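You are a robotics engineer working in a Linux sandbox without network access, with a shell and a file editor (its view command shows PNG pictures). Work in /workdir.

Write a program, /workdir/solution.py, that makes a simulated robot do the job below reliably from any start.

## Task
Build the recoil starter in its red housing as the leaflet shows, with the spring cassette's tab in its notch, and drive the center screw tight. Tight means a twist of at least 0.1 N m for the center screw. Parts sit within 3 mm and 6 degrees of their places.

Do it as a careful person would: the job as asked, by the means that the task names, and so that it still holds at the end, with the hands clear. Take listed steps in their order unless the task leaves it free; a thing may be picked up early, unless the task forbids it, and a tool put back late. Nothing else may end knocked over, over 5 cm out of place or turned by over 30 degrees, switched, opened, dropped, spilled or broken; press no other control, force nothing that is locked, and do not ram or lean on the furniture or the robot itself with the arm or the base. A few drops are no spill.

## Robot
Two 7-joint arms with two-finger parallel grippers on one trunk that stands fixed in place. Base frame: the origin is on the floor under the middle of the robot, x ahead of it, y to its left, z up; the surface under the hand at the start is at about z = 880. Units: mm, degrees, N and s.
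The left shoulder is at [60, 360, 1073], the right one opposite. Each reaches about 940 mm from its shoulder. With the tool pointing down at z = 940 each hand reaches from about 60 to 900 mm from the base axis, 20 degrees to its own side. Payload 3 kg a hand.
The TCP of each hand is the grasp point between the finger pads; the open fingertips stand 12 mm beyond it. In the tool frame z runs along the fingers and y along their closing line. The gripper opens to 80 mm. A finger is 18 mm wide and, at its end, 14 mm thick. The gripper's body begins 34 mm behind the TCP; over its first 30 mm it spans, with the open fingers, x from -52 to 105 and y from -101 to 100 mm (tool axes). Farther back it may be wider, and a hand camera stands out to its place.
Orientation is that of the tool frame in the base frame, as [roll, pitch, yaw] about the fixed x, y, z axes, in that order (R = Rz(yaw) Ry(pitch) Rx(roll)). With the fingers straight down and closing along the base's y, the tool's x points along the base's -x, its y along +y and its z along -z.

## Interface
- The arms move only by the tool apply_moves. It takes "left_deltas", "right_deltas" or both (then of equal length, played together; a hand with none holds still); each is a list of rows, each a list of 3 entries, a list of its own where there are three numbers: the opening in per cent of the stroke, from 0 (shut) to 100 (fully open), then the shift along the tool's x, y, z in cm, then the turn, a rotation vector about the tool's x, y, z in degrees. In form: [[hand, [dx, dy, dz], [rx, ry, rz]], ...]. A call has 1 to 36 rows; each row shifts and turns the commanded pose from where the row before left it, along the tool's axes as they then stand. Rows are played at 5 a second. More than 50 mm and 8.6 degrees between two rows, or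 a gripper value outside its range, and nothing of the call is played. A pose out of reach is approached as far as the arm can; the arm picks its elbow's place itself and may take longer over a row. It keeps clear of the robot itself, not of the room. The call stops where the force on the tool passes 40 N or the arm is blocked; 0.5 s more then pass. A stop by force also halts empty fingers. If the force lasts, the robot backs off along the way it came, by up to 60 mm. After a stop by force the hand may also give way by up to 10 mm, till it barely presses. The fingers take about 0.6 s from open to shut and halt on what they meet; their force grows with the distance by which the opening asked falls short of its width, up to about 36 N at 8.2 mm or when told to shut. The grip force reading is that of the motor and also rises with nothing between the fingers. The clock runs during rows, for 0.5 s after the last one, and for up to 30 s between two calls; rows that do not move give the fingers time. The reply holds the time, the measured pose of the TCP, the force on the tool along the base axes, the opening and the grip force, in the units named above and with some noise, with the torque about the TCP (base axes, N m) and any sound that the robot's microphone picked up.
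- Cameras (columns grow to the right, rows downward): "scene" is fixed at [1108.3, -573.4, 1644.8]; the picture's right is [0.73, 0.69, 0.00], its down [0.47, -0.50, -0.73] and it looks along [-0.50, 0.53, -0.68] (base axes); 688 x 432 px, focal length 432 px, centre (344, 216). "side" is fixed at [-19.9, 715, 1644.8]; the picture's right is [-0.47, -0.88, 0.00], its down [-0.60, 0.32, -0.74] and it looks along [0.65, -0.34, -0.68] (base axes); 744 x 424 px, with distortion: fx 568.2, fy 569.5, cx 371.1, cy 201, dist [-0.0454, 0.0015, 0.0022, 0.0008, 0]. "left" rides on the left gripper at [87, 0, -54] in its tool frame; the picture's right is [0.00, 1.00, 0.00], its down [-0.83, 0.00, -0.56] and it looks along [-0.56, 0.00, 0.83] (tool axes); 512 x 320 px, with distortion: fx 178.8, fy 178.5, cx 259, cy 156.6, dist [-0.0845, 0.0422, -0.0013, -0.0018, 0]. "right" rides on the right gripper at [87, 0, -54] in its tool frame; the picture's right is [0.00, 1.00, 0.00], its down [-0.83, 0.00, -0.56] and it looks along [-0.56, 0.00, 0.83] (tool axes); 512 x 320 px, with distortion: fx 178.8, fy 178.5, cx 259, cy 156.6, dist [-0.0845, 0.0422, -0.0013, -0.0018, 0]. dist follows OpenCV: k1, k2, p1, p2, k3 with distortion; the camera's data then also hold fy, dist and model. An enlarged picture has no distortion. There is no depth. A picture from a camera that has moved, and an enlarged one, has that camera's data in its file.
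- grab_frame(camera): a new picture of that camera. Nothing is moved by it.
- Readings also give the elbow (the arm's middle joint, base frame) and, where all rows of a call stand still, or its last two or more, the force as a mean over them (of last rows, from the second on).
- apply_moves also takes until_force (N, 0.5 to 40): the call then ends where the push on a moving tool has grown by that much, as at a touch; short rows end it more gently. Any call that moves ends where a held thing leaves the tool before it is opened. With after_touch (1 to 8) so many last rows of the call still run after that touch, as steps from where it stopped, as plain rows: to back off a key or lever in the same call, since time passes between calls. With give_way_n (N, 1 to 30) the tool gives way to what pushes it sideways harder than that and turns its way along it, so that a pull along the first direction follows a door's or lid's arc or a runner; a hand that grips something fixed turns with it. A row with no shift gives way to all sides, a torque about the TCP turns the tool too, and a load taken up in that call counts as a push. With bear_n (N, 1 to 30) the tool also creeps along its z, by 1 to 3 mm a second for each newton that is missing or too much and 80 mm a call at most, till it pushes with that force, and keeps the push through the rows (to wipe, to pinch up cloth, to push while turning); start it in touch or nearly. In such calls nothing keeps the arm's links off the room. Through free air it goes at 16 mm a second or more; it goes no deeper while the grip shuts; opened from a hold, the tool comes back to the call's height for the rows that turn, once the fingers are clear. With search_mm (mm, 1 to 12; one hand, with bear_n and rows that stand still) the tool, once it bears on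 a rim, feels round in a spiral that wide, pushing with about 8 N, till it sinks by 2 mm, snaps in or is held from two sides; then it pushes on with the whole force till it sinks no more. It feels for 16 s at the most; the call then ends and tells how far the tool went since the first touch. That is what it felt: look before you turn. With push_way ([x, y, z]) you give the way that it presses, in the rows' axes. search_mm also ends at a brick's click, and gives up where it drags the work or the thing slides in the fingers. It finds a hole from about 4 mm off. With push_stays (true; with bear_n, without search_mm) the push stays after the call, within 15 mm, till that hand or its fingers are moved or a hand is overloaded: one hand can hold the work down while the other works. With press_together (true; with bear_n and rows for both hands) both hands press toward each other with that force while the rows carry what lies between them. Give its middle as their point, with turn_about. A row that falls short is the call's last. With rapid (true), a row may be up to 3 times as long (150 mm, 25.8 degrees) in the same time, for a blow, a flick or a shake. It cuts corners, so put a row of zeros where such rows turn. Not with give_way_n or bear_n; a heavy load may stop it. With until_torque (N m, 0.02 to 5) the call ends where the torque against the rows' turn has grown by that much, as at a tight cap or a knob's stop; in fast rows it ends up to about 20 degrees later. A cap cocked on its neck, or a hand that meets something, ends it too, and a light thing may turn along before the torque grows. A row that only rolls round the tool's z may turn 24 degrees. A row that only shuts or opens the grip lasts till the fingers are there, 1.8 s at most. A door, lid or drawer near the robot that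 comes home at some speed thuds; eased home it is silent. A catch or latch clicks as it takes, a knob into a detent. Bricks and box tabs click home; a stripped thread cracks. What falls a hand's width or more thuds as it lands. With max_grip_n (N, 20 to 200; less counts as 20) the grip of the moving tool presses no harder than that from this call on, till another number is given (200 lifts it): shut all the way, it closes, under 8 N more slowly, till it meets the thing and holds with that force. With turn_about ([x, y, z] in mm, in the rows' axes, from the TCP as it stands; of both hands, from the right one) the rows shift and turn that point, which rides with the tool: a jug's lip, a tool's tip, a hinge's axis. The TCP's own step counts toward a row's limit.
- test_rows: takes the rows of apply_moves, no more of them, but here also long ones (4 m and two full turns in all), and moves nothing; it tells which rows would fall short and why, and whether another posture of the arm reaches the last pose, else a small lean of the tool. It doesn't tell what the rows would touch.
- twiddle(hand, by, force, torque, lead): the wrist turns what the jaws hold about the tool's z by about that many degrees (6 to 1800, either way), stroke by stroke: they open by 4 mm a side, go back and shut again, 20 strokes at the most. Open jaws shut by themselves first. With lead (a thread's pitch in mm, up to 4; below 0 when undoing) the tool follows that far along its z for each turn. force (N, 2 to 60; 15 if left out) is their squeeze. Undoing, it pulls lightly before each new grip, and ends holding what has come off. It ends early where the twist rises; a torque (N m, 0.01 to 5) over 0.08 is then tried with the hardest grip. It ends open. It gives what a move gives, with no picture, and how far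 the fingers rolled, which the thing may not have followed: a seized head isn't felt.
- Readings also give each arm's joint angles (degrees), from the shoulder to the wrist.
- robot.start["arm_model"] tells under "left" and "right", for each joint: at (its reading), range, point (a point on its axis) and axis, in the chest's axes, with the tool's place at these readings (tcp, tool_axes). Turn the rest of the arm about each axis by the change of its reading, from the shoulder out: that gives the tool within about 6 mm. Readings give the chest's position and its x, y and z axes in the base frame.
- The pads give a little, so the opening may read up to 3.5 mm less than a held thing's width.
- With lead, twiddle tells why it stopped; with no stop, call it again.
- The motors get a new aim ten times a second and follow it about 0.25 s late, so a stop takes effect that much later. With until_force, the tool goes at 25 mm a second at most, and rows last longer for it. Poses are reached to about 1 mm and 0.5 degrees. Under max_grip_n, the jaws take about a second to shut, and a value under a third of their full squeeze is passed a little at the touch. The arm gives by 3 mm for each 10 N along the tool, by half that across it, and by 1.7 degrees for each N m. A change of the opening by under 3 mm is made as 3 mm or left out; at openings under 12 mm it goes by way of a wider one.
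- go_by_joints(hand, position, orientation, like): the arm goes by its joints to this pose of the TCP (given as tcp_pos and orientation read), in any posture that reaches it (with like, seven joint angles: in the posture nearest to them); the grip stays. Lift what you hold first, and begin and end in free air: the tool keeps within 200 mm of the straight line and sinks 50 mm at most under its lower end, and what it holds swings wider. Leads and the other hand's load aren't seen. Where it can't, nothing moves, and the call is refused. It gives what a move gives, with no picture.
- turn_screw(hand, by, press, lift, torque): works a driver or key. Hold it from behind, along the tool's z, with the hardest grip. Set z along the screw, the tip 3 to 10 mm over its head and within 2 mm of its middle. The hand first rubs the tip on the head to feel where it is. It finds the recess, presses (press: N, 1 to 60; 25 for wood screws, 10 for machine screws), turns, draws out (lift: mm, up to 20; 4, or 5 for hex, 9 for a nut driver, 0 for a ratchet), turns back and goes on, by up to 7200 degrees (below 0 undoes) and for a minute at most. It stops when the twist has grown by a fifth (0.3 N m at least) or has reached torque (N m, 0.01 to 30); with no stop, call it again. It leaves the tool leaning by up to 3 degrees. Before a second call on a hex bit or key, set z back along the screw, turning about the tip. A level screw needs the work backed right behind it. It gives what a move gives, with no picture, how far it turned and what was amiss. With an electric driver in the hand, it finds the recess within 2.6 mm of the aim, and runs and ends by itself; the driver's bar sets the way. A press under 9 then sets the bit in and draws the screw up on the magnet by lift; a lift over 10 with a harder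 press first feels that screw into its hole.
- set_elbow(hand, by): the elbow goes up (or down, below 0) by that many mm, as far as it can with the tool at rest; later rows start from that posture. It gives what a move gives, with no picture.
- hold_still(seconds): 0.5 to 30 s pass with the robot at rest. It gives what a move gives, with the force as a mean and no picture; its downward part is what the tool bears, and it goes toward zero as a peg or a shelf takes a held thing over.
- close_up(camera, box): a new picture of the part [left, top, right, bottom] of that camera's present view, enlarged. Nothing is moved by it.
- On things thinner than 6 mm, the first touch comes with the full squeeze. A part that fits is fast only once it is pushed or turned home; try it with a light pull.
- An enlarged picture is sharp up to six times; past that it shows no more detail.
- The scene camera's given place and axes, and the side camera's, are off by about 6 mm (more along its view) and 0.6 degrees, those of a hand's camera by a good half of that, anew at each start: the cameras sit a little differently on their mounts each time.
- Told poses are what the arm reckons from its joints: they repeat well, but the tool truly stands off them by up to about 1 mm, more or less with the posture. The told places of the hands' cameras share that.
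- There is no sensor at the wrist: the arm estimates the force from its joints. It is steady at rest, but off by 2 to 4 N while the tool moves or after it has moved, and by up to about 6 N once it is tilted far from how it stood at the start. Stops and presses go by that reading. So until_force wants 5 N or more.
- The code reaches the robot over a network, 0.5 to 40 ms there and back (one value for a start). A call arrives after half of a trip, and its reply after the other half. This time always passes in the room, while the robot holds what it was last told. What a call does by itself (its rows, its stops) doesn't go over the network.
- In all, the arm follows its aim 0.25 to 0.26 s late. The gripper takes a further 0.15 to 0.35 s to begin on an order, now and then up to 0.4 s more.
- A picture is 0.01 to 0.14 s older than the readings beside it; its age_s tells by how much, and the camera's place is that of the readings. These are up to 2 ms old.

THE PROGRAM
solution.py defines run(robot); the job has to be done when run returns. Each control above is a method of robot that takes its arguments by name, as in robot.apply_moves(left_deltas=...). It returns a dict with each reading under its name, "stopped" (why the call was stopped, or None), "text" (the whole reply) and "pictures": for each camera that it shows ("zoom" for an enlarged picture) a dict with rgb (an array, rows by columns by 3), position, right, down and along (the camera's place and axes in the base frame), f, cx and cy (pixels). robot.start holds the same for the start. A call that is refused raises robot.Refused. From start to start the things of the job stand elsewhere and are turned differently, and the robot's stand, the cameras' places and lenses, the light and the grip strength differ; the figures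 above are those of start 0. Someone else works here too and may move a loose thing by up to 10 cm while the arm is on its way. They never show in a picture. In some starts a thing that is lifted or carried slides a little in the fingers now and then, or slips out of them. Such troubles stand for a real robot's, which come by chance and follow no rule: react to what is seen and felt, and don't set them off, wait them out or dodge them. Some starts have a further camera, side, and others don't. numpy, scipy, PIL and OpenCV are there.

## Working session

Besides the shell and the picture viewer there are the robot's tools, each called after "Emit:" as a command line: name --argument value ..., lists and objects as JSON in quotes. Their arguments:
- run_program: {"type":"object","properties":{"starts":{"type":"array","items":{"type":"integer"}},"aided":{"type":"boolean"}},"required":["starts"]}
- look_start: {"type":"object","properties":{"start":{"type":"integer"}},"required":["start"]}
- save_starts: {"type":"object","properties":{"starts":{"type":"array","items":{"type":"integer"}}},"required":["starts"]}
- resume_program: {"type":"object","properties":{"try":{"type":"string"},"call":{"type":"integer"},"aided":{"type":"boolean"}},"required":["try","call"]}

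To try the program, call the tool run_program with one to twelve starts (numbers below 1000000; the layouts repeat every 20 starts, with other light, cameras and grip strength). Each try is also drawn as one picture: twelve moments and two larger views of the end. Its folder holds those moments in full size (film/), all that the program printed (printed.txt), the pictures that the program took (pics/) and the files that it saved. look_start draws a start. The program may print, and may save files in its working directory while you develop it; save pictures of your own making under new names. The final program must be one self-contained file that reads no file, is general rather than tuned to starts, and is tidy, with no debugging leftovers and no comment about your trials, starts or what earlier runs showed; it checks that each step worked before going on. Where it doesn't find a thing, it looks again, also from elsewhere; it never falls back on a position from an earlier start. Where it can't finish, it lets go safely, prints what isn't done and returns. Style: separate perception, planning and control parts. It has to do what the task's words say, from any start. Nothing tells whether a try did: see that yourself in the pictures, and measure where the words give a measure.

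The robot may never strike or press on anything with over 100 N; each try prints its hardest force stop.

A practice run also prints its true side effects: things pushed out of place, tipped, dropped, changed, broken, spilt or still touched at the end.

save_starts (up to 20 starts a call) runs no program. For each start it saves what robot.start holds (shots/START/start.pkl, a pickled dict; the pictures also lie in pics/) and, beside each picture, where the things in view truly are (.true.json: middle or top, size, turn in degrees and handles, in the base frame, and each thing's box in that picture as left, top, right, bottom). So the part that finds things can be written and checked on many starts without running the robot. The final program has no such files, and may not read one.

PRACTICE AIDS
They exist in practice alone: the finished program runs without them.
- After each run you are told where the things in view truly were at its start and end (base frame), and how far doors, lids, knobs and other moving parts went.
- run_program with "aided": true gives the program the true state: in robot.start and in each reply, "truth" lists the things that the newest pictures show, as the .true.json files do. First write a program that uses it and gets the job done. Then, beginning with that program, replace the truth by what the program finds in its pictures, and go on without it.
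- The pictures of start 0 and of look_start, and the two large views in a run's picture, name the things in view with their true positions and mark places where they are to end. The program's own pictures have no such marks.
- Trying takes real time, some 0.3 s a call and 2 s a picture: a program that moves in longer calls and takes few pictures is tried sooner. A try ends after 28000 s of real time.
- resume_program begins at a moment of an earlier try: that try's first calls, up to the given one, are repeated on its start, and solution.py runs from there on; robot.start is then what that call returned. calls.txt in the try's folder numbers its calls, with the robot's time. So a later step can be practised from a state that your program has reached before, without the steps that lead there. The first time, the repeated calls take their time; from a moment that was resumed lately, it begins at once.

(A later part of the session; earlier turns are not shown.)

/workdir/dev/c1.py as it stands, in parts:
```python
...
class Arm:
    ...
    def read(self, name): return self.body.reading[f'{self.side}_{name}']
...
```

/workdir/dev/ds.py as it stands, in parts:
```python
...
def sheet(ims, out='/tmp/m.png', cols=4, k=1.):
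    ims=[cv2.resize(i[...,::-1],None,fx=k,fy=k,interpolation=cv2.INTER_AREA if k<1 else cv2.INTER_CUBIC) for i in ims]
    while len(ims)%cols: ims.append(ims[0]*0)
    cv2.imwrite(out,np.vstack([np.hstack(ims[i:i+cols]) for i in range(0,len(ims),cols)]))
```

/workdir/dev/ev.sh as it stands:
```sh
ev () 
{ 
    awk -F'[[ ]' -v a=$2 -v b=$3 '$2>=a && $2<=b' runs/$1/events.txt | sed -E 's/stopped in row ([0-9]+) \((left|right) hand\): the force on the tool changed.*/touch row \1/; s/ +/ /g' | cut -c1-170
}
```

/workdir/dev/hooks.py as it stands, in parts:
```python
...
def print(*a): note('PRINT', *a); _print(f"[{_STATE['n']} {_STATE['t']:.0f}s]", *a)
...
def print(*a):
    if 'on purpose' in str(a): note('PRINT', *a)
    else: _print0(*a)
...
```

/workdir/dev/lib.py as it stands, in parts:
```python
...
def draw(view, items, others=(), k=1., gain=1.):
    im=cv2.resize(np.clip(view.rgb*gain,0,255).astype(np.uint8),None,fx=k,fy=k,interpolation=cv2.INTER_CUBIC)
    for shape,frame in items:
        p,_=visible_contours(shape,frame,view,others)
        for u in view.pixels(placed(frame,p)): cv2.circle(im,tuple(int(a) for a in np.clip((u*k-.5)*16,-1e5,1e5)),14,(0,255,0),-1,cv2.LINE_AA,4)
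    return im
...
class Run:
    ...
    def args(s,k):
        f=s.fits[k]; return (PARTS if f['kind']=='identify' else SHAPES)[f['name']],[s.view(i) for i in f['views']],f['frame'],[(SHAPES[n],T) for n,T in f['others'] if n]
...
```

Emit:
run_program --starts '[19,30,33,34,35,36]'

```text
start 19: the program ran to its end; ended at 895 s after 552 calls; force stops 0; side effects: none; picture: runs/040_start19/film.png
truly, at the start (base frame, mm): spring cassette middle [785.0, 268.0, 894.0], turned -35.0 degrees; rope reel middle [768.0, 162.0, 902.0], turned -70.0 degrees; starter pawl middle [772.0, -172.0, 902.0], turned -90.0 degrees; starter pawl middle [772.0, -220.0, 902.0], turned -90.0 degrees; friction collar middle [838.0, -210.0, 894.0], turned -90.0 degrees; friction plate middle [840.0, -300.0, 894.0], turned -90.0 degrees; starter housing middle [777.0, -1.0, 915.0], turned -90.0 degrees; starter job board middle [768.0, -20.0, 903.0], turned -90.0 degrees; cross screwdriver middle [694.0, -248.0, 904.0], turned -90.0 degrees; tire inflator pressure dial middle [922.0, 5.0, 940.0], turned to 0.0 degrees (shut 0.0, open 120.0); tire inflator start button middle [929.0, -50.0, 928.0], slid to -0.0 (shut 0.0, open 4.0); tire inflator middle [988.0, -50.0, 961.0], turned -90.0 degrees
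truly, at the end (base frame, mm): spring cassette middle [763.0, -21.0, 899.0], turned -90.0 degrees; rope reel middle [769.0, -20.0, 917.0], turned -91.0 degrees; starter pawl middle [767.0, -1.0, 927.0], turned 89.0 degrees; starter pawl middle [770.0, -39.0, 927.0], turned -91.0 degrees; friction collar middle [768.0, -20.0, 932.0], turned 0.0 degrees; friction plate middle [769.0, -21.0, 943.0], turned -94.0 degrees; cross screwdriver middle [697.0, -247.0, 904.0], turned -90.0 degrees; starter leaflet middle [713.0, 638.0, 1013.0], turned -66.0 degrees; maple block middle [770.0, -590.0, 915.0], turned 100.0 degrees; starter job board middle [768.0, -20.0, 903.0], turned -90.0 degrees; starter housing middle [777.0, -1.0, 915.0], turned -90.0 degrees
truly, parts that move: tire inflator pressure dial turns from 0 (shut) to 120 (open) degrees: 0 at the start, 0 to 0 on the way, 0 at the end; tire inflator start button slides from 0 (shut) to 4 (open) mm: -0 at the start, -0 to -0 on the way, -0 at the end; measuring drawer slides from 0 (shut) to 352 (open) mm: 0 at the start, 0 to 0 on the way, 0 at the end; spanners drawer slides from 0 (shut) to 352 (open) mm: 0 at the start, 0 to 0 on the way, 0 at the end; locks drawer slides from 0 (shut) to 352 (open) mm: 0 at the start, 0 to 0 on the way, 0 at the end; bronze bushing slides from 0 (shut) to 17 (open) mm: 0 at the start, 0 to 0 on the way, 0 at the end
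[551 891s] The starter is built and its screw is tight.

start 30: the program ran to its end; ended at 840 s after 487 calls; force stops 0; side effects: none; picture: runs/040_start30/film.png
truly, at the start (base frame, mm): spring cassette middle [785.0, 268.0, 894.0], turned -35.0 degrees; rope reel middle [768.0, 162.0, 902.0], turned -70.0 degrees; starter pawl middle [772.0, -172.0, 902.0], turned -90.0 degrees; starter pawl middle [772.0, -220.0, 902.0], turned -90.0 degrees; friction collar middle [838.0, -210.0, 894.0], turned -90.0 degrees; friction plate middle [840.0, -300.0, 894.0], turned -90.0 degrees; cross screwdriver middle [694.0, -248.0, 904.0], turned -90.0 degrees; maple block middle [770.0, -590.0, 915.0], turned 100.0 degrees
truly, at the end (base frame, mm): spring cassette middle [764.0, -20.0, 899.0], turned -90.0 degrees; rope reel middle [768.0, -20.0, 917.0], turned -90.0 degrees; starter pawl middle [766.0, -2.0, 927.0], turned 90.0 degrees; starter pawl middle [771.0, -39.0, 927.0], turned -91.0 degrees; friction collar middle [768.0, -20.0, 932.0], turned 0.0 degrees; friction plate middle [768.0, -20.0, 943.0], turned -88.0 degrees; cross screwdriver middle [696.0, -248.0, 904.0], turned -90.0 degrees; starter leaflet middle [673.0, 630.0, 1013.0], turned -63.0 degrees; maple block middle [770.0, -590.0, 915.0], turned 100.0 degrees; starter job board middle [768.0, -20.0, 903.0], turned -90.0 degrees; starter housing middle [777.0, -1.0, 915.0], turned -90.0 degrees
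truly, parts that move: measuring drawer slides from 0 (shut) to 352 (open) mm: 0 at the start, 0 to 0 on the way, 0 at the end; spanners drawer slides from 0 (shut) to 352 (open) mm: 0 at the start, 0 to 0 on the way, 0 at the end; tire inflator pressure dial turns from 0 (shut) to 120 (open) degrees: 0 at the start, 0 to 0 on the way, 0 at the end; tire inflator start button slides from 0 (shut) to 4 (open) mm: -0 at the start, -0 to -0 on the way, -0 at the end; locks drawer slides from 0 (shut) to 352 (open) mm: 0 at the start, 0 to 0 on the way, 0 at the end
[80 113s] Trying again: the spring cassette slipped out of the fingers.
[97 154s] Trying again: the fingers did not get a hold on the spring cassette.
[486 837s] The starter is built and its screw is tight.

start 33: the program ran to its end; ended at 760 s after 453 calls; force stops 0; side effects: none; picture: runs/040_start33/film.png
truly, at the start (base frame, mm): spring cassette middle [785.0, 268.0, 894.0], turned -35.0 degrees; rope reel middle [768.0, 162.0, 902.0], turned -70.0 degrees; starter pawl middle [772.0, -172.0, 902.0], turned -90.0 degrees; starter pawl middle [772.0, -220.0, 902.0], turned -90.0 degrees; friction collar middle [838.0, -210.0, 894.0], turned -90.0 degrees; friction plate middle [840.0, -300.0, 894.0], turned -90.0 degrees; cross screwdriver middle [694.0, -248.0, 904.0], turned -90.0 degrees; starter housing middle [777.0, -1.0, 915.0], turned -90.0 degrees; starter job board middle [768.0, -20.0, 903.0], turned -90.0 degrees; starter leaflet middle [688.0, 592.0, 1013.0], turned -67.0 degrees
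truly, at the end (base frame, mm): spring cassette middle [764.0, -20.0, 899.0], turned -90.0 degrees; rope reel middle [769.0, -20.0, 917.0], turned -91.0 degrees; starter pawl middle [770.0, -39.0, 927.0], turned -91.0 degrees; starter pawl middle [766.0, -1.0, 927.0], turned 91.0 degrees; friction collar middle [768.0, -20.0, 932.0], turned -120.0 degrees; friction plate middle [768.0, -20.0, 943.0], turned -96.0 degrees; cross screwdriver middle [696.0, -246.0, 904.0], turned -90.0 degrees; starter leaflet middle [688.0, 592.0, 1013.0], turned -67.0 degrees; maple block middle [770.0, -590.0, 915.0], turned 100.0 degrees; starter job board middle [769.0, -20.0, 903.0], turned -90.0 degrees; starter housing middle [777.0, -1.0, 915.0], turned -90.0 degrees
truly, parts that move: measuring drawer slides from 0 (shut) to 352 (open) mm: 0 at the start, 0 to 0 on the way, 0 at the end; spanners drawer slides from 0 (shut) to 352 (open) mm: 0 at the start, 0 to 0 on the way, 0 at the end; tire inflator pressure dial turns from 0 (shut) to 120 (open) degrees: 0 at the start, 0 to 0 on the way, 0 at the end; tire inflator start button slides from 0 (shut) to 4 (open) mm: -0 at the start, -0 to -0 on the way, -0 at the end; locks drawer slides from 0 (shut) to 352 (open) mm: 0 at the start, 0 to 0 on the way, 0 at the end; bronze bushing slides from 0 (shut) to 17 (open) mm: 0 at the start, 0 to 0 on the way, 0 at the end
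[268 369s] Trying again: the friction plate slipped out of the fingers.
[452 755s] The starter is built and its screw is tight.

start 34: the program ran to its end; ended at 836 s after 512 calls; force stops 0; side effects: none; picture: runs/040_start34/film.png
truly, at the start (base frame, mm): spring cassette middle [785.0, 268.0, 894.0], turned -35.0 degrees; rope reel middle [768.0, 162.0, 902.0], turned -70.0 degrees; starter pawl middle [772.0, -172.0, 902.0], turned -90.0 degrees; starter pawl middle [772.0, -220.0, 902.0], turned -90.0 degrees; friction collar middle [838.0, -210.0, 894.0], turned -90.0 degrees; friction plate middle [840.0, -300.0, 894.0], turned -90.0 degrees; cross screwdriver middle [694.0, -248.0, 904.0], turned -90.0 degrees; starter housing middle [777.0, -1.0, 915.0], turned -90.0 degrees; starter job board middle [768.0, -20.0, 903.0], turned -90.0 degrees
truly, at the end (base frame, mm): spring cassette middle [763.0, -20.0, 899.0], turned -91.0 degrees; rope reel middle [768.0, -20.0, 917.0], turned -90.0 degrees; starter pawl middle [765.0, -1.0, 927.0], turned 88.0 degrees; starter pawl middle [770.0, -39.0, 927.0], turned -91.0 degrees; friction collar middle [768.0, -20.0, 932.0], turned 1.0 degrees; friction plate middle [768.0, -20.0, 943.0], turned -93.0 degrees; cross screwdriver middle [693.0, -246.0, 904.0], turned -90.0 degrees; starter leaflet middle [680.0, 594.0, 1013.0], turned -77.0 degrees; maple block middle [770.0, -590.0, 915.0], turned 100.0 degrees; starter job board middle [768.0, -20.0, 903.0], turned -90.0 degrees; starter housing middle [777.0, -1.0, 915.0], turned -90.0 degrees
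truly, parts that move: measuring drawer slides from 0 (shut) to 352 (open) mm: 0 at the start, 0 to 0 on the way, 0 at the end; spanners drawer slides from 0 (shut) to 352 (open) mm: 0 at the start, 0 to 0 on the way, 0 at the end; tire inflator pressure dial turns from 0 (shut) to 120 (open) degrees: 0 at the start, 0 to 0 on the way, 0 at the end; tire inflator start button slides from 0 (shut) to 4 (open) mm: -0 at the start, -0 to -0 on the way, -0 at the end; locks drawer slides from 0 (shut) to 352 (open) mm: 0 at the start, 0 to 0 on the way, 0 at the end; bronze bushing slides from 0 (shut) to 17 (open) mm: 0 at the start, 0 to 0 on the way, 0 at the end
[80 106s] Trying again: the spring cassette slipped out of the fingers.
[291 399s] Trying again: the pawl does not sit in its place.
[511 833s] The starter is built and its screw is tight.

start 35: the program ran to its end; ended at 745 s after 439 calls; force stops 0; side effects: none; picture: runs/040_start35/film.png
truly, at the start (base frame, mm): spring cassette middle [785.0, 268.0, 894.0], turned -35.0 degrees; rope reel middle [768.0, 162.0, 902.0], turned -70.0 degrees; starter pawl middle [772.0, -172.0, 902.0], turned -90.0 degrees; starter pawl middle [772.0, -220.0, 902.0], turned -90.0 degrees; friction collar middle [838.0, -210.0, 894.0], turned -90.0 degrees; friction plate middle [840.0, -300.0, 894.0], turned -90.0 degrees; center screw middle [768.0, -270.0, 902.0], turned -90.0 degrees; cross screwdriver middle [694.0, -248.0, 904.0], turned -90.0 degrees; starter housing middle [777.0, -1.0, 915.0], turned -90.0 degrees; starter job board middle [768.0, -20.0, 903.0], turned -90.0 degrees; tire inflator pressure dial middle [922.0, 5.0, 940.0], turned to 0.0 degrees (shut 0.0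, open 120.0); tire inflator air chuck middle [990.0, -130.0, 1022.0], turned -90.0 degrees
truly, at the end (base frame, mm): spring cassette middle [764.0, -21.0, 899.0], turned -90.0 degrees; rope reel middle [768.0, -21.0, 917.0], turned -91.0 degrees; starter pawl middle [766.0, -2.0, 927.0], turned 88.0 degrees; starter pawl middle [770.0, -39.0, 927.0], turned -91.0 degrees; friction collar middle [769.0, -21.0, 932.0], turned 0.0 degrees; friction plate middle [768.0, -21.0, 943.0], turned -92.0 degrees; center screw middle [768.0, -20.0, 943.0], turned -166.0 degrees; cross screwdriver middle [693.0, -247.0, 904.0], turned -91.0 degrees; starter leaflet middle [697.0, 600.0, 1013.0], turned -67.0 degrees; maple block middle [770.0, -590.0, 915.0], turned 100.0 degrees; starter job board middle [768.0, -20.0, 903.0], turned -90.0 degrees; starter housing middle [777.0, -1.0, 915.0], turned -90.0 degrees
truly, parts that move: tire inflator pressure dial turns from 0 (shut) to 120 (open) degrees: 0 at the start, 0 to 0 on the way, 0 at the end; tire inflator start button slides from 0 (shut) to 4 (open) mm: -0 at the start, -0 to -0 on the way, -0 at the end
[438 742s] The starter is built and its screw is tight.

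start 36: the program ran to its end; ended at 783 s after 485 calls; force stops 0; side effects: none; picture: runs/040_start36/film.png
truly, at the start (base frame, mm): spring cassette middle [785.0, 268.0, 894.0], turned -35.0 degrees; rope reel middle [768.0, 162.0, 902.0], turned -70.0 degrees; starter pawl middle [772.0, -172.0, 902.0], turned -90.0 degrees; starter pawl middle [772.0, -220.0, 902.0], turned -90.0 degrees; friction collar middle [838.0, -210.0, 894.0], turned -90.0 degrees; friction plate middle [840.0, -300.0, 894.0], turned -90.0 degrees; center screw middle [768.0, -270.0, 902.0], turned -90.0 degrees; cross screwdriver middle [694.0, -248.0, 904.0], turned -90.0 degrees; starter housing middle [777.0, -1.0, 915.0], turned -90.0 degrees; starter job board middle [768.0, -20.0, 903.0], turned -90.0 degrees
truly, at the end (base frame, mm): spring cassette middle [763.0, -21.0, 899.0], turned -91.0 degrees; rope reel middle [769.0, -20.0, 917.0], turned -91.0 degrees; starter pawl middle [767.0, -1.0, 927.0], turned 90.0 degrees; starter pawl middle [771.0, -39.0, 927.0], turned -91.0 degrees; friction collar middle [768.0, -20.0, 932.0], turned -121.0 degrees; friction plate middle [768.0, -20.0, 943.0], turned -92.0 degrees; cross screwdriver middle [696.0, -250.0, 904.0], turned -90.0 degrees; starter leaflet middle [662.0, 635.0, 1013.0], turned -70.0 degrees; maple block middle [770.0, -590.0, 915.0], turned 100.0 degrees; starter job board middle [768.0, -20.0, 903.0], turned -90.0 degrees; starter housing middle [777.0, -1.0, 915.0], turned -90.0 degrees
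truly, parts that move: measuring drawer slides from 0 (shut) to 352 (open) mm: 0 at the start, 0 to 0 on the way, 0 at the end; spanners drawer slides from 0 (shut) to 352 (open) mm: 0 at the start, 0 to 0 on the way, 0 at the end; tire inflator pressure dial turns from 0 (shut) to 120 (open) degrees: 0 at the start, 0 to 0 on the way, 0 at the end; tire inflator start button slides from 0 (shut) to 4 (open) mm: -0 at the start, -0 to -0 on the way, -0 at the end; locks drawer slides from 0 (shut) to 352 (open) mm: 0 at the start, 0 to 0 on the way, 0 at the end
[386 640s] Trying again: the screwdriver slipped out of the fingers.
[484 779s] The starter is built and its screw is tight.
```

```bash
cd /workdir; . dev/ev.sh; ev 040_start30 80 112 | grep -v refine | cut -c1-190; echo; ev 040_start34 225 310 | grep -v "refine\|settled" | cut -c1-190
```

```text
[80 113s] ! apply_moves ['stopped in row 15 (left hand): the held thing left the tool; the commanded pose is now the measured one']
[80 113s] PRINT Trying again: the spring cassette slipped out of the fingers.
[83 120s] guess spring cassette 24 [([770.0, 19.0, 899.0], 6, 0.68), ([757.0, 97.0, 952.0], 127, 0.46), ([687.0, 128.0, 948.0], 118, 0.23)] 1.3s
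[88 131s] #11 identify spring cassette examine sup 0.69 [770.2, 20.1, 897.0, -6.5, 1.3, 17.5] d [ 0.3 0.7 -2.5 -0.4 0.1 -0.2] 2.6s
[88 131s] DELIVERY spring cassette None 1.5s
[88 131s] REMOVAL spring cassette ('left', 56, [-1.9, -3.3, 17.2, -87.8, 152.1, 3.8], 'cost', 15.2, 'goal', [544.7, -4.6, 880.2, 0.0, 0.0, -72.5], 'twist', np.float64(25.
[91 147s] #12 track spring cassette close_on sup 0.89 [770.3, 19.9, 897.1, -6.4, 1.6, 17.7] d [ 0.1 -0.2 0.1 0. 0.3 0.2] 0.2s
[95 151s] settled [-0.1 0.1 0.2] [-0.2 -0.1 -0.1]
[96 153s] ! apply_moves ["touch row 7
[97 154s] PRINT Trying again: the fingers did not get a hold on the spring cassette.
[102 160s] #13 identify spring cassette examine sup 0.69 [769.9, 19.4, 896.2, -7.8, 2.1, 16.6] d [-0.4 -0.7 -0.7 -1.5 0.6 -0.9] 2.5s
[102 160s] DELIVERY spring cassette None 1.4s
[102 160s] REMOVAL spring cassette ('left', np.float64(63.0), [-5.6, -8.8, 17.6, -126.7, -123.0, -11.5], 'cost', 33.4, 'goal', [541.7, 4.7, 880.2, -0.0, 0.0, 106.7], 'twi
[105 171s] #14 track spring cassette close_on sup 0.77 [769.9, 18.9, 895.6, -7.8, 2.3, 17.1] d [ 0.1 -0.5 -0.6 0. 0.2 0.5] 0.2s
[108 174s] settled [-0. -0.1 0.4] [ 0.2 -0.1 -0.2]
[111 179s] grip 64.9 28.8
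[112 181s] TAKEN spring cassette left [ 18. 59. 17. 49. -15. 74. -44.] tilt 8.0

[225 319s] grip 28.9 19.7
[226 321s] TAKEN pawl right [ 27. 43. -17. 77. 13. 62. 109.] tilt 0.0
[232 332s] #36 track pawl measure_held sup 0.96 [777.9, 0.9, 943.3, 2.2, 1.6, -180.0] d [ 0.6 1.2 1. 0.4 -0.8 -0.1] 0.2s
[232 332s] #37 track rope reel refit_base sup 0.87 [769.0, -19.3, 904.2, -0.2, -0.3, 179.8] d [-0.3 0.1 -0.1 0.2 -0.1 -0.4] 0.2s
[237 339s] ! apply_moves ["touch row 10
[238 339s] INSERTED pawl [-0.4 -0.3 -0.3] [-0.6, 0.8, 2.5]
[244 345s] #38 track housing align sup 0.88 [768.7, -19.4, 888.5, 0.1, -0.0, -0.1] d [ 0.3 -0.4 -0.2 -0. 0.1 -0. ] 0.5s
[247 347s] #39 track housing align sup 0.86 [768.0, -19.3, 888.6, -0.0, -0.1, 0.0] d [-0.5 -0.3 -0.1 -0.1 0. 0.1] 0.5s
[247 347s] #40 track rope reel refit_base sup 0.83 [768.4, -19.5, 904.0, -0.8, -0.3, 179.8] d [-0.6 -0.2 -0.2 0.2 -0.5 0. ] 0.5s
[247 347s] #41 track pawl* inspect sup 0.93 [776.5, -0.3, 926.7, -0.9, -1.7, 176.5] d [ 0.3 0.7 0.1 0.8 -0.5 -3.5] 0.3s
[247 347s] SITS rope reel True [-0.6, 0.3, 0.5, -0.1, 0.4, -0.2]
[247 347s] SITS pawl True [-0.0, -0.4, -0.2, -0.9, 0.1, -3.3]
[251 355s] #42 identify pawl examine sup 0.85 [762.2, -219.3, 901.9, 0.0, -0.0, -0.5] d [-0.2 0.2 0.1 0. -0. -0.2] 0.5s
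[251 355s] DELIVERY pawl ('right', 30, [10.2, -2.1, 13.5, 115.7, -137.9, -0.0], 'cost', 5.1, 'goal', [760.0, -38.5, 926.6, 0.2, -0.5, -0.2], 'twist', np.float64(-56.0)) 0
[254 359s] #43 track pawl* close_on sup 0.99 [762.8, -218.7, 901.5, 0.3, -0.2, -0.2] d [ 0.5 0.6 -0.4 0.2 -0.1 0.3] 0.1s
[260 367s] grip 29.2 19.3
[261 369s] TAKEN pawl right [ 1. 40. 13. 81. -9. 59. -64.] tilt 0.0
[266 373s] #44 track pawl measure_held sup 0.93 [759.3, -38.5, 941.7, 0.5, 1.1, 1.3] d [ 0.3 -0.8 0.2 0.3 1.3 1.1] 0.2s
[266 373s] #45 track rope reel refit_base sup 0.94 [769.0, -20.1, 904.0, -0.2, -0.4, 179.3] d [ 0.5 -0.6 0. 0.2 -0.1 -0.5] 0.2s
[273 381s] ! apply_moves ["touch row 9
[274 383s] ! apply_moves ["touch row 5
[277 384s] #46 track pawl measure_held sup 0.93 [760.6, -38.5, 940.1, 0.8, 0.3, -10.7] d [ 0.5 -0.3 -1.1 0.5 0.4 -10.1] 0.2s
[277 384s] #47 track rope reel refit_base sup 0.85 [769.2, -19.9, 904.2, 0.1, 0.4, -178.9] d [ 0.3 0.1 0.2 0.3 -0.1 1.8] 0.2s
[281 390s] ! apply_moves ["touch row 10
[282 392s] INSERTED pawl [-0.7 0.5 1.9] [1.9, 0.2, 3.0]
[288 397s] #48 track housing align sup 0.89 [769.0, -19.3, 888.6, 0.0, -0.1, -0.2] d [ 0.3 0.3 -0.1 -0.1 0. -0.1] 0.5s
[291 399s] #49 track housing align sup 0.85 [768.3, -19.6, 888.6, -0.0, -0.1, -0.0] d [-0.4 0. -0.2 -0.1 -0. 0. ] 0.5s
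[291 399s] #50 track rope reel refit_base sup 0.79 [768.2, -20.1, 904.0, 0.4, 0.6, -178.2] d [-1.1 -0.2 -0.2 0.4 -0.3 0.6] 0.5s
[291 399s] #51 track pawl* inspect sup 0.89 [760.7, -38.6, 927.7, -7.6, -4.0, -5.0] d [ 1. 0.2 -0.9 -7.5 -4.1 -5.3] 0.3s
[291 399s] SITS pawl False [0.2, 0.8, 1.0, -8.1, -3.7, -6.8]
[291 399s] PRINT Trying again: the pawl does not sit in its place.
[295 404s] #52 identify pawl examine sup 0.84 [760.6, -38.6, 927.6, -8.9, -3.6, -5.3] d [-0.1 -0. -0. -1.3 0.5 -0.4] 2.3s
[295 404s] DELIVERY pawl ('right', 30, [9.6, -5.7, 14.7, -113.2, 134.9, 4.9], 'cost', 7.5, 'goal', [760.5, -39.4, 926.6, 0.4, -0.3, 1.8], 'twist', np.float64(-59.0)) 0.3s
[297 410s] #53 track pawl* close_on sup 1.00 [760.5, -38.6, 927.7, -8.7, -3.6, -5.1] d [-0.1 0. 0.1 0.2 0. 0.2] 0.1s
[301 416s] grip 29.2 18.6
[302 417s] TAKEN pawl right [ 19. 49. 11. 61. -15. 68. -44.] tilt 9.0
[307 420s] #54 track pawl measure_held sup 0.86 [760.8, -38.9, 941.8, 0.7, 0.5, 3.5] d [ 0.5 -0.1 0.4 0.6 0.5 1.7] 0.2s
[307 420s] #55 track rope reel refit_base sup 0.89 [768.6, -19.9, 904.4, 0.1, 0.5, -177.6] d [ 0.4 0.2 0.3 0.3 -0.1 0.6] 0.2s
```

```bash
cd /workdir; cat dev/pecks.py; python3 dev/pecks.py runs/040_*; python3 dev/pecks.py runs/033_*
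```

```text
import sys,re
for r in sys.argv[1:]:
    out=[];cur=[];on=False
    for l in open(r+'/events.txt'):
        if 'measure_held' in l: on=True; cur.append('-'); name=l.split('track ')[1].split(' measure')[0].split()[-1]
        m=re.search(r'stopped in row (\d+)',l)
        if m and on: cur[-1]=m[1]
        if 'INSERTED' in l or ('PRINT' in l and on):
            z=re.search(r'\[([^\]]*)\] \[',l[15:]) if 'INSERTED' in l else None
            out.append(f"{name}:{','.join(cur)}({z[1].split()[-1] if z else 'X'})"); cur=[]; on=False
    print(r[5:],' '.join(out))
040_start19 cassette:30(0.7) reel:-(0.3) collar:13(0.5) pawl:-(0.) pawl:-(0.3) plate:7(-0.6) screw:-(0.5)
040_start30 cassette:-(0.5) reel:29(0.1) collar:-(-0.5) pawl:-(0.3) pawl:-(0.5) plate:8(-0.1) screw:-(-0.2)
040_start33 cassette:35(0.5) reel:30(0.6) collar:14(-0.3) pawl:-(-0.5) pawl:-(-0.6) plate:-(0.1) screw:-(-0.3)
040_start34 cassette:36(0.3) reel:-(-0.1) collar:-(0.1) pawl:10(-0.3) pawl:5,10(1.9) pawl:-(-0.1) plate:5,-(-0.4) screw:11(0.3)
040_start35 cassette:36(0.2) reel:30(0.3) collar:-(-0.9) pawl:-(-0.1) pawl:-(-0.3) plate:5,-(-0.8) screw:-(-0.1)
040_start36 cassette:36(0.8) reel:30(-0.1) collar:-(-0.4) pawl:-(-0.6) pawl:-(0.3) plate:5,-(-0.8) screw:10(0.7)
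033_start19 cassette:-(0.7) reel:-(0.1) collar:-(-0.8)
033_start28 cassette:30(0.6) reel:-(0.9) collar:-(-0.2) pawl:-(-0.3) pawl:-(-0.6) plate:-(-0.6) screw:10(0.4)
033_start29 cassette:36(0.6) reel:29(0.5) collar:-(-0.4) pawl:-(-0.2) pawl:-(0.2) plate:8,-(-0.9) screw:-(-0.9)
033_start30 cassette:-(0.2) reel:5,5,30(0.2) collar:-(-0.2) pawl:-,-(-0.2) pawl:-(0.2) plate:5,8(-0.6) screw:-(0.4)
033_start31 cassette:36(0.6) reel:30(0.6) collar:5,-(0.8) pawl:-(-0.7) pawl:-(-0.1) plate:7,-(-1.3) screw:-(-0.5)
033_start32 cassette:36(0.4) reel:29(0.6) collar:-(-0.7) pawl:10(-0.5) pawl:-(0.2) plate:7(2.6) plate:7(-0.3) screw:-(-0.5)
```

```bash
cd /workdir; for r in 040_start34 040_start35 040_start36 040_start19 040_start30 040_start33; do echo $r; awk '/DELIVERY friction plate/{on=1} /SITS friction plate/{print; on=0} on' runs/$r/events.txt | grep -E "track|INSERTED|stopped|SITS" | grep -v align | sed -E 's/stopped in row ([0-9]+).*/touch \1/; s/ +/ /g; s/friction //' | cut -c1-150; done
```

```text
040_start34
[328 447s] #61 track plate close_on sup 0.82 [841.4, -299.5, 888.0, -0.1, 0.3, 0.0] d [ 1. 0. -1. -0.1 0.2 0. ] 0.1s
[339 461s] #62 track plate measure_held sup 0.86 [766.8, -19.0, 947.6, -0.0, 0.2, -0.0] d [ 0.5 0.5 -0.3 0.1 -0. -0. ] 0.2s
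[339 461s] #63 track housing refit_base sup 0.96 [768.1, -19.2, 888.7, 0.1, -0.2, 0.1] d [ 1.2 0.1 -0. 0.1 -0.2 0.1] 0.4s
[342 465s] ! apply_moves ["touch 8
[343 467s] ! apply_moves ["touch 5
[346 468s] #64 track plate measure_held sup 0.86 [767.6, -20.0, 947.5, 0.2, -0.0, -0.0] d [ 0.1 -0.2 0.2 -0.2 0. -0. ] 0.2s
[346 468s] #65 track housing refit_base sup 0.95 [768.3, -19.5, 888.8, 0.0, -0.2, -0.0] d [ 0.2 -0.3 0.1 0. -0.2 -0.1] 0.4s
[352 476s] INSERTED plate [ 0.5 0.1 -0.4] [1.3, -0.7, 1.0]
[360 482s] #68 track plate inspect sup 0.81 [767.6, -19.5, 937.1, 0.3, -1.1, 0.0] d [-1.1 -0. 0.7 0.4 -0.8 0. ] 0.3s
[360 482s] SITS plate True [-0.6, 0.0, 0.4, 0.3, -0.9, -0.0]
[399 528s] SITS plate True [-0.6, 0.0, 0.4, 0.1, -0.4, -0.0]
040_start35
[254 346s] #48 track plate close_on sup 0.90 [840.2, -299.9, 889.4, 0.1, -0.0, 0.0] d [-0.6 0.6 0.7 0. 0. 0. ] 0.1s
[263 358s] #49 track plate measure_held sup 0.87 [771.2, -20.7, 947.9, 0.1, -0.1, 0.0] d [ 2.2 -0. -1.5 0.1 0. 0. ] 0.2s
[263 358s] #50 track housing refit_base sup 0.96 [768.9, -20.6, 889.0, -0.0, -0.0, -0.0] d [-1. 0.3 -0.2 -0. -0. 0. ] 0.4s
[266 362s] ! apply_moves ["touch 7
[267 364s] ! apply_moves ["touch 5
[270 365s] #51 track plate measure_held sup 0.90 [768.4, -20.9, 948.4, -0.3, -0.4, 0.0] d [ 0.1 -0.2 0.4 -0. -0.7 0. ] 0.2s
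[270 365s] #52 track housing refit_base sup 0.94 [768.8, -20.6, 889.3, -0.0, 0.0, -0.1] d [-0.1 -0.1 0.3 -0. 0. -0. ] 0.4s
[274 371s] INSERTED plate [ 0.3 -0.2 -0.8] [2.5, 3.0, 0.7]
[282 377s] #55 track plate inspect sup 0.84 [768.5, -20.6, 937.5, 0.2, -0.5, 0.0] d [-0.6 0.2 1. 0.5 -0.5 0. ] 0.3s
[282 377s] SITS plate True [-0.4, -0.0, 0.2, 0.2, -0.5, -0.0]
[316 420s] SITS plate True [-0.4, -0.0, 0.2, 0.0, -0.4, -0.0]
040_start36
[259 348s] #48 track plate close_on sup 0.76 [842.0, -299.8, 887.8, -0.0, 0.4, 0.0] d [ 0.7 -0.5 -0.6 -0. 0.3 0. ] 0.1s
[273 365s] #49 track plate measure_held sup 0.81 [769.1, -22.7, 947.5, -0.2, 0.3, 0.0] d [ 0.6 -0.5 -1. 0. -0.1 -0. ] 0.2s
[273 365s] #50 track housing refit_base sup 0.92 [770.0, -21.5, 887.7, 0.0, -0.2, -0.3] d [ 1.9 -0.1 -0.5 0. -0.2 -0.1] 0.4s
[280 373s] ! apply_moves ["touch 8
[281 374s] ! apply_moves ["touch 5
[284 375s] #51 track plate measure_held sup 0.81 [769.8, -21.8, 946.4, -0.1, -0.4, -0.0] d [-0. 0.4 0. -0.1 -0.3 -0. ] 0.2s
[284 375s] #52 track housing refit_base sup 0.93 [769.5, -20.5, 888.0, 0.0, -0.2, -0.2] d [-0.5 1. 0.3 0. -0.2 0.1] 0.4s
[288 381s] INSERTED plate [ 0.7 -0.1 -0.8] [2.3, 0.4, -1.1]
[296 388s] #55 track plate inspect sup 0.77 [768.7, -20.3, 936.4, 0.3, -1.1, -0.0] d [-1.4 0.3 1.2 0.2 -0.9 -0. ] 0.3s
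[296 388s] SITS plate True [-0.6, 0.2, 0.4, 0.3, -0.9, -0.0]
[331 429s] SITS plate True [-0.6, 0.2, 0.4, 0.0, -0.4, 0.0]
040_start19
[266 370s] #49 track plate close_on sup 0.82 [839.7, -299.5, 888.4, -0.0, 0.1, 0.0] d [-0.3 -0.1 -0.1 -0.1 0.1 0. ] 0.1s
[280 387s] #50 track plate measure_held sup 0.91 [771.7, -19.1, 946.3, -0.7, 0.0, 0.0] d [ 2.2 0.5 -0.9 -0.4 -0.1 0. ] 0.2s
[280 387s] #51 track housing refit_base sup 0.96 [768.0, -20.0, 888.7, -0.1, 0.1, 0.0] d [-0.5 -1.2 0.1 -0.1 0.1 -0.1] 0.4s
[287 396s] ! apply_moves ["touch 7
[289 398s] INSERTED plate [ 0.4 -0.2 -0.6] [-2.3, -1.9, 1.0]
[297 405s] #54 track plate inspect sup 0.80 [767.8, -19.8, 936.7, 0.0, -0.6, 0.0] d [-0.6 0.3 0.6 0.4 -0.4 0. ] 0.3s
[297 405s] SITS plate True [-0.2, 0.1, 0.0, 0.2, -0.7, -0.0]
[334 450s] SITS plate True [-0.2, 0.1, 0.0, 0.3, -0.2, 0.0]
040_start30
[306 459s] #53 track plate close_on sup 0.86 [839.9, -300.0, 889.6, -0.0, -0.0, 0.0] d [-0.4 0.1 0.4 -0. -0. 0. ] 0.1s
[320 476s] #54 track plate measure_held sup 0.90 [770.7, -18.5, 948.0, -0.3, -0.1, -0.0] d [ 2. -0. -1.3 -0.1 -0. -0. ] 0.2s
[320 476s] #55 track housing refit_base sup 0.96 [768.5, -19.9, 889.2, -0.1, -0.0, -0.1] d [ 0.5 -1. 0.2 -0.1 -0. -0. ] 0.4s
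[326 484s] ! apply_moves ["touch 8
[328 486s] INSERTED plate [-0.1 -0. -0.1] [2.5, -0.5, 3.3]
[336 493s] #58 track plate inspect sup 0.79 [768.5, -19.8, 937.4, -0.1, 0.0, -0.1] d [ 0.1 0.1 0.3 -0.2 -0.3 0. ] 0.4s
[336 493s] SITS plate True [-0.0, 0.1, 0.2, 0.0, 0.0, 0.0]
[369 534s] SITS plate True [-0.0, 0.1, 0.2, 0.2, -0.4, -0.0]
040_start33
[261 359s] #48 track plate close_on sup 0.76 [841.7, -298.6, 888.0, -0.0, 0.3, 0.0] d [ 0.6 -0.1 -1.1 -0. 0.3 0. ] 0.1s
[268 369s] ! apply_moves ['touch 5
[278 381s] #50 track plate close_on sup 0.77 [841.4, -299.0, 887.9, 0.0, 0.4, 0.0] d [ 0.8 -0.3 -1.2 -0. 0.3 0. ] 0.1s
[292 398s] #51 track plate measure_held sup 0.72 [767.1, -20.4, 946.2, 0.3, -2.5, 0.4] d [ 0.5 0.5 -1.1 0.5 -2.2 0. ] 0.2s
[292 398s] #52 track housing refit_base sup 0.92 [768.8, -19.4, 888.5, -0.0, -0.2, 0.1] d [ 0.9 0.9 0.2 -0. -0.2 -0.1] 0.5s
[300 408s] INSERTED plate [ 0.3 -0.1 0.1] [1.8, 1.1, -1.3]
[308 415s] #55 track plate inspect sup 0.75 [768.3, -19.5, 936.9, 0.3, -1.2, 0.4] d [-0.7 0.1 0.3 0.3 -1.1 0. ] 0.3s
[308 415s] SITS plate True [-0.4, -0.1, 0.4, 0.3, -1.1, -0.0]
[346 460s] SITS plate True [-0.4, -0.1, 0.4, -0.0, -0.5, -0.0]
```

```bash
cd /workdir; cat > /tmp/t.py <<'E'
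exec(open('/workdir/dev/lib.py').read())
ims=[]
for name,ks in (('040_start35',(48,49)),('040_start36',(48,49))):
    r=Run(name)
    for k in ks:
        f=r.fits[k]; what,V,_,O=r.args(k)
        im=draw(V[0],[(what,f['pose'])],O,k=1.5,gain=1.2); print(im.shape)
        ims.append(im)
sheet(ims,cols=2)
E
OMP_NUM_THREADS=1 python3 /tmp/t.py; sed -n 1,200p dev/src/c_vision.py
```

```text
(480, 768, 3)
(480, 768, 3)
(480, 768, 3)
(480, 768, 3)


# ---------------------------------------------------------------------------
# Perception: pictures in, poses out
# ---------------------------------------------------------------------------

def camera_pose(picture):
    """A picture's told camera pose: x to the right, y down, z along the view."""
    axes = np.column_stack([picture['right'], picture['down'], picture['along']])
    return pose(picture['position'], Rotation.from_matrix(axes).as_rotvec(degrees=True))


class View:
    """An undistorted picture, where it was taken from, and what stood in the way."""

    def __init__(self, picture, camera, white=None, blinds=()):
        self.rgb = picture['rgb'].astype(np.float32)
        self.focal, self.centre = picture['f'], np.array([picture['cx'], picture['cy']])
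        self.size = np.array(self.rgb.shape[1::-1])
        self.camera, self.white, self.blinds = camera, white, list(blinds)
        self.tone = cv2.GaussianBlur(np.log(self.rgb + 25), (0, 0), 0.8)
        self.maps = {}

    @property
    def eye(self):
        return origin(self.camera)

    def pixels(self, points):
        local = (points - self.eye) @ self.camera[:3, :3]
        return self.centre + self.focal * local[..., :2] / np.maximum(local[..., 2:], 1)

    def rays(self, pixels):
        flat = (np.asarray(pixels, float) - self.centre) / self.focal
        return np.concatenate([flat, 1 + 0 * flat[..., :1]], -1) @ self.camera[:3, :3].T

    def on_level(self, pixels, height):
        """The points at this height that the pixels show."""
        rays = self.rays(pixels)
        return self.eye + rays * ((height - self.eye[2]) / np.minimum(rays[..., 2], -0.05))[..., None]

    def scale(self, point):
        """Pixels per mm at a point."""
        return self.focal / max((point - self.eye) @ axis(self.camera), 20)

    def within(self, pixels, border=2):
        return np.all((pixels > border) & (pixels < self.size - border), -1)

    def lookup(self, image, pixels):
        cells = np.clip(pixels, 0, self.size - 1).astype(int)
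        return image[cells[..., 1], cells[..., 0]]

    def unblocked(self, points, others=()):
        """Which points neither the fingers nor these other things hide."""
        free = np.ones(len(points), bool)
        for shape, frame in [*self.blinds, *others]:
            back = inverse(frame)
            free &= ~shape.hides(placed(back, points), point_in(back, self.eye))
        return free

    def open_map(self):
        """The pixels that the fingers leave free."""
        if 'open' not in self.maps:
            image = np.ones(self.rgb.shape[:2], np.uint8)
            for shape, frame in self.blinds:
                for solid in shape.solids:
                    corners = [[*xy, z] for xy in solid.corners for z in (solid.low, solid.high)]
                    cv2.fillConvexPoly(image, cv2.convexHull(self.pixels(placed(frame, corners)).astype(np.int32)), 0)
            self.maps['open'] = cv2.erode(image, np.ones((5, 5), np.uint8)) > 0
        return self.maps['open']

    def edge_map(self, blur):
        """Per pixel, how sure an edge is there, as a vector at twice the angle of its normal."""
        blur = 2 ** round(np.log2(max(blur, 1)))
        if blur not in self.maps:
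            tone = cv2.GaussianBlur(self.tone, (0, 0), blur / 2) if blur > 1 else self.tone
            du, dv = (cv2.Sobel(tone, cv2.CV_32F, *order) * (blur + 1) / 8 for order in ((1, 0), (0, 1)))
            double = np.dstack([np.sum(du * du - dv * dv, 2), np.sum(2 * du * dv, 2)])
            strength = np.sqrt(length(double))[..., None]
            sure = unit(double) * strength / (strength + 0.09)
            self.maps[blur] = cv2.GaussianBlur(sure, (0, 0), blur / 3)
        return self.maps[blur]

    def colour_map(self, colour):
        """Per pixel, whether it may belong to a thing of this colour."""
        if colour not in self.maps:
            red, green, blue = np.moveaxis(np.log((cv2.GaussianBlur(self.rgb, (0, 0), 1) + 8) / self.white), 2, 0)
            self.maps[colour] = (colour(red - green, green - blue, green) * self.open_map()).astype(np.float32)
        return self.maps[colour]

    def patch_map(self, colour, radius):
        """Per pixel, by how much more of the colour lies within this many pixels than round about."""
        shrink = min(1.0, 6 / radius)
        image = cv2.resize(self.colour_map(colour), None, fx=shrink, fy=shrink, interpolation=cv2.INTER_AREA)
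        inner, outer = (cv2.GaussianBlur(image, (0, 0), radius * shrink * share) for share in (0.6, 1.6))
        return cv2.resize(inner - outer, self.size, interpolation=cv2.INTER_CUBIC)

    def nearest_edges(self, pixels, normals, reach):
        """Along each normal, the offset to the likeliest edge, and that edge's weight."""
        steps = np.arange(-reach - 1, reach + 1.01, 0.5)
        across = pixels[:, None] + steps[:, None] * normals[:, None] - 0.5
        along = normals[:, None, ::-1] * [1, -1]
        profile = np.mean([cv2.remap(self.tone, (across + k * along).astype(np.float32), None, cv2.INTER_LINEAR,
                                     borderMode=cv2.BORDER_REPLICATE) for k in (-1.5, 0, 1.5)], 0)
        slope = length(profile[:, 2:] - profile[:, :-2])
        before, here, after = slope[:, :-2], slope[:, 1:-1], slope[:, 2:]
        steps = steps[2:-2]
        merit = np.sqrt(here) * ((here >= after) & (here > before)) * np.exp(-(steps / reach) ** 2)
        best = merit.argmax(1)
        before, here, after = (values[np.arange(len(best)), best] for values in (before, here, after))
        offsets = steps[best] + np.clip((before - after) / np.minimum(before - 2 * here + after, -1e-9), -1, 1) / 4
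        return offsets, (merit.max(1) > 0.1) * np.minimum(1, here / 0.06)


def likeness(shape, frames, view, blur, colour=None, stride=1):
    """How well the shape, at each of many poses, lies on a view's edges and colours: 0 to 1."""
    eyes = np.einsum('nij,ni->nj', frames[:, :3, :3], view.eye - origin(frames))
    points, tangents, facing = shape.contours(eyes, stride)
    pixels = view.pixels(placed(frames, points))
    du, dv = np.moveaxis(unit(view.pixels(placed(frames, points + 0.1 * tangents)) - pixels), -1, 0)
    edge = view.lookup(view.edge_map(blur * view.scale(origin(frames).mean(0))), pixels)
    agreement = np.maximum(edge[..., 0] * (dv * dv - du * du) - edge[..., 1] * 2 * du * dv, -0.1)
    shown = view.within(pixels) & view.lookup(view.open_map(), pixels)
    score = np.sum(facing * np.where(shown, agreement, 0.15), 1) / np.maximum(facing.sum(1), 1)
    if colour:
        pixels = view.pixels(placed(frames, shape.core))
        shown = view.within(pixels) & view.lookup(view.open_map(), pixels)
        score *= 0.2 + 0.8 * np.where(shown, view.lookup(view.colour_map(colour), pixels), 0.6).mean(1)
    return score


def climb(shape, frames, views, spread, colour=None, rounds=6, crowd=400):
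    """Random search from these poses for the likest one.

    The spread gives the first steps: shifts along and turns about the base axes.
    Returns the pose and its likeness.
    """
    random = np.random.default_rng(1)
    spread = np.array(spread, float)
    for step in np.geomspace(1, min(0.15, 0.5 / spread[0]), rounds):
        parents = frames[random.integers(len(frames), size=crowd)]
        change = random.normal(size=(crowd, 6)) * spread * step
        middles = point_in(parents, shape.middle)
        frames = np.vstack([frames, pose(middles + change[:, :3], change[:, 3:]) @ shifted(parents, -middles)])
        blur = max(spread[0] * step * 0.8, 0.35)
        scores = np.mean([likeness(shape, frames, view, blur, colour, 2) for view in views], 0)
        frames = frames[np.argsort(-scores)[:crowd // 20]]
    return frames[0], scores.max()


@dataclass(order=True)
class Fit:
    """A fitted pose, and the share of the expected contours that were found on it."""
    pose: np.ndarray = field(compare=False)
    support: float


def visible_contours(shape, frame, view, others):
    eye = point_in(inverse(frame), view.eye)
    points, tangents, facing = (piece[0] for piece in shape.contours(eye[None]))
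    points, tangents = points[facing], tangents[facing] @ frame[:3, :3].T
    world = placed(frame, points)
    keep = view.within(view.pixels(world), 4) & ~shape.hides(points, eye) & view.unblocked(world, others)
    return points[keep], unit(view.pixels(world + 0.1 * tangents) - view.pixels(world))[keep, ::-1] * [1, -1]


def fit(sights, frame, slack, others, reaches, pivot):
    """Draws a pose onto the edges in some views.

    The sights are pairs of shape and view.  The slack is how far the pose may
    be from the given one, along and about the shape's own axes at the pivot.
    """
    anchor = inverse(frame @ pose(pivot))
    slack = np.maximum(slack, 1e-3)
    misses, weights = np.zeros(0), np.zeros(0)
    for reach in reaches:
        targets = []
        for shape, view in sights:
            points, normals = visible_contours(shape, frame, view, others)
            if len(points):
                pixels = view.pixels(placed(frame, points))
                span = max(2, round(reach * view.scale(point_in(frame, shape.middle))))
                offsets, weight = view.nearest_edges(pixels, normals, span)
                targets.append((view, points, normals, np.sum(pixels * normals, 1) + offsets, weight, span))
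        for _ in range(4 if targets else 0):
            slopes, misses, weights, robust = [], [], [], []
            for view, points, normals, target, weight, span in targets:
                world = placed(frame, points)
                pixels = view.pixels(world)
                pull = np.column_stack([normals * view.focal, -np.sum(normals * (pixels - view.centre), 1)])
                pull = pull @ view.camera[:3, :3].T @ frame[:3, :3] / ((world - view.eye) @ axis(view.camera))[:, None]
                slopes.append(np.hstack([pull, np.radians(np.cross(points - pivot, pull))]))
                misses.append(target - np.sum(pixels * normals, 1))
                weights.append(weight)
                robust.append(weight / (1 + (misses[-1] / max(0.6, span / 4)) ** 2))
            slopes, misses, weights, robust = map(np.concatenate, (slopes, misses, weights, robust))
            away = anchor @ frame @ pose(pivot)
            away = np.r_[origin(away), turn_of(away)]
            trust = robust / 2
            step = np.linalg.solve(slopes.T * trust @ slopes + np.diag(slack ** -2.0),
                                   slopes.T @ (trust * misses) - away / slack ** 2)
```

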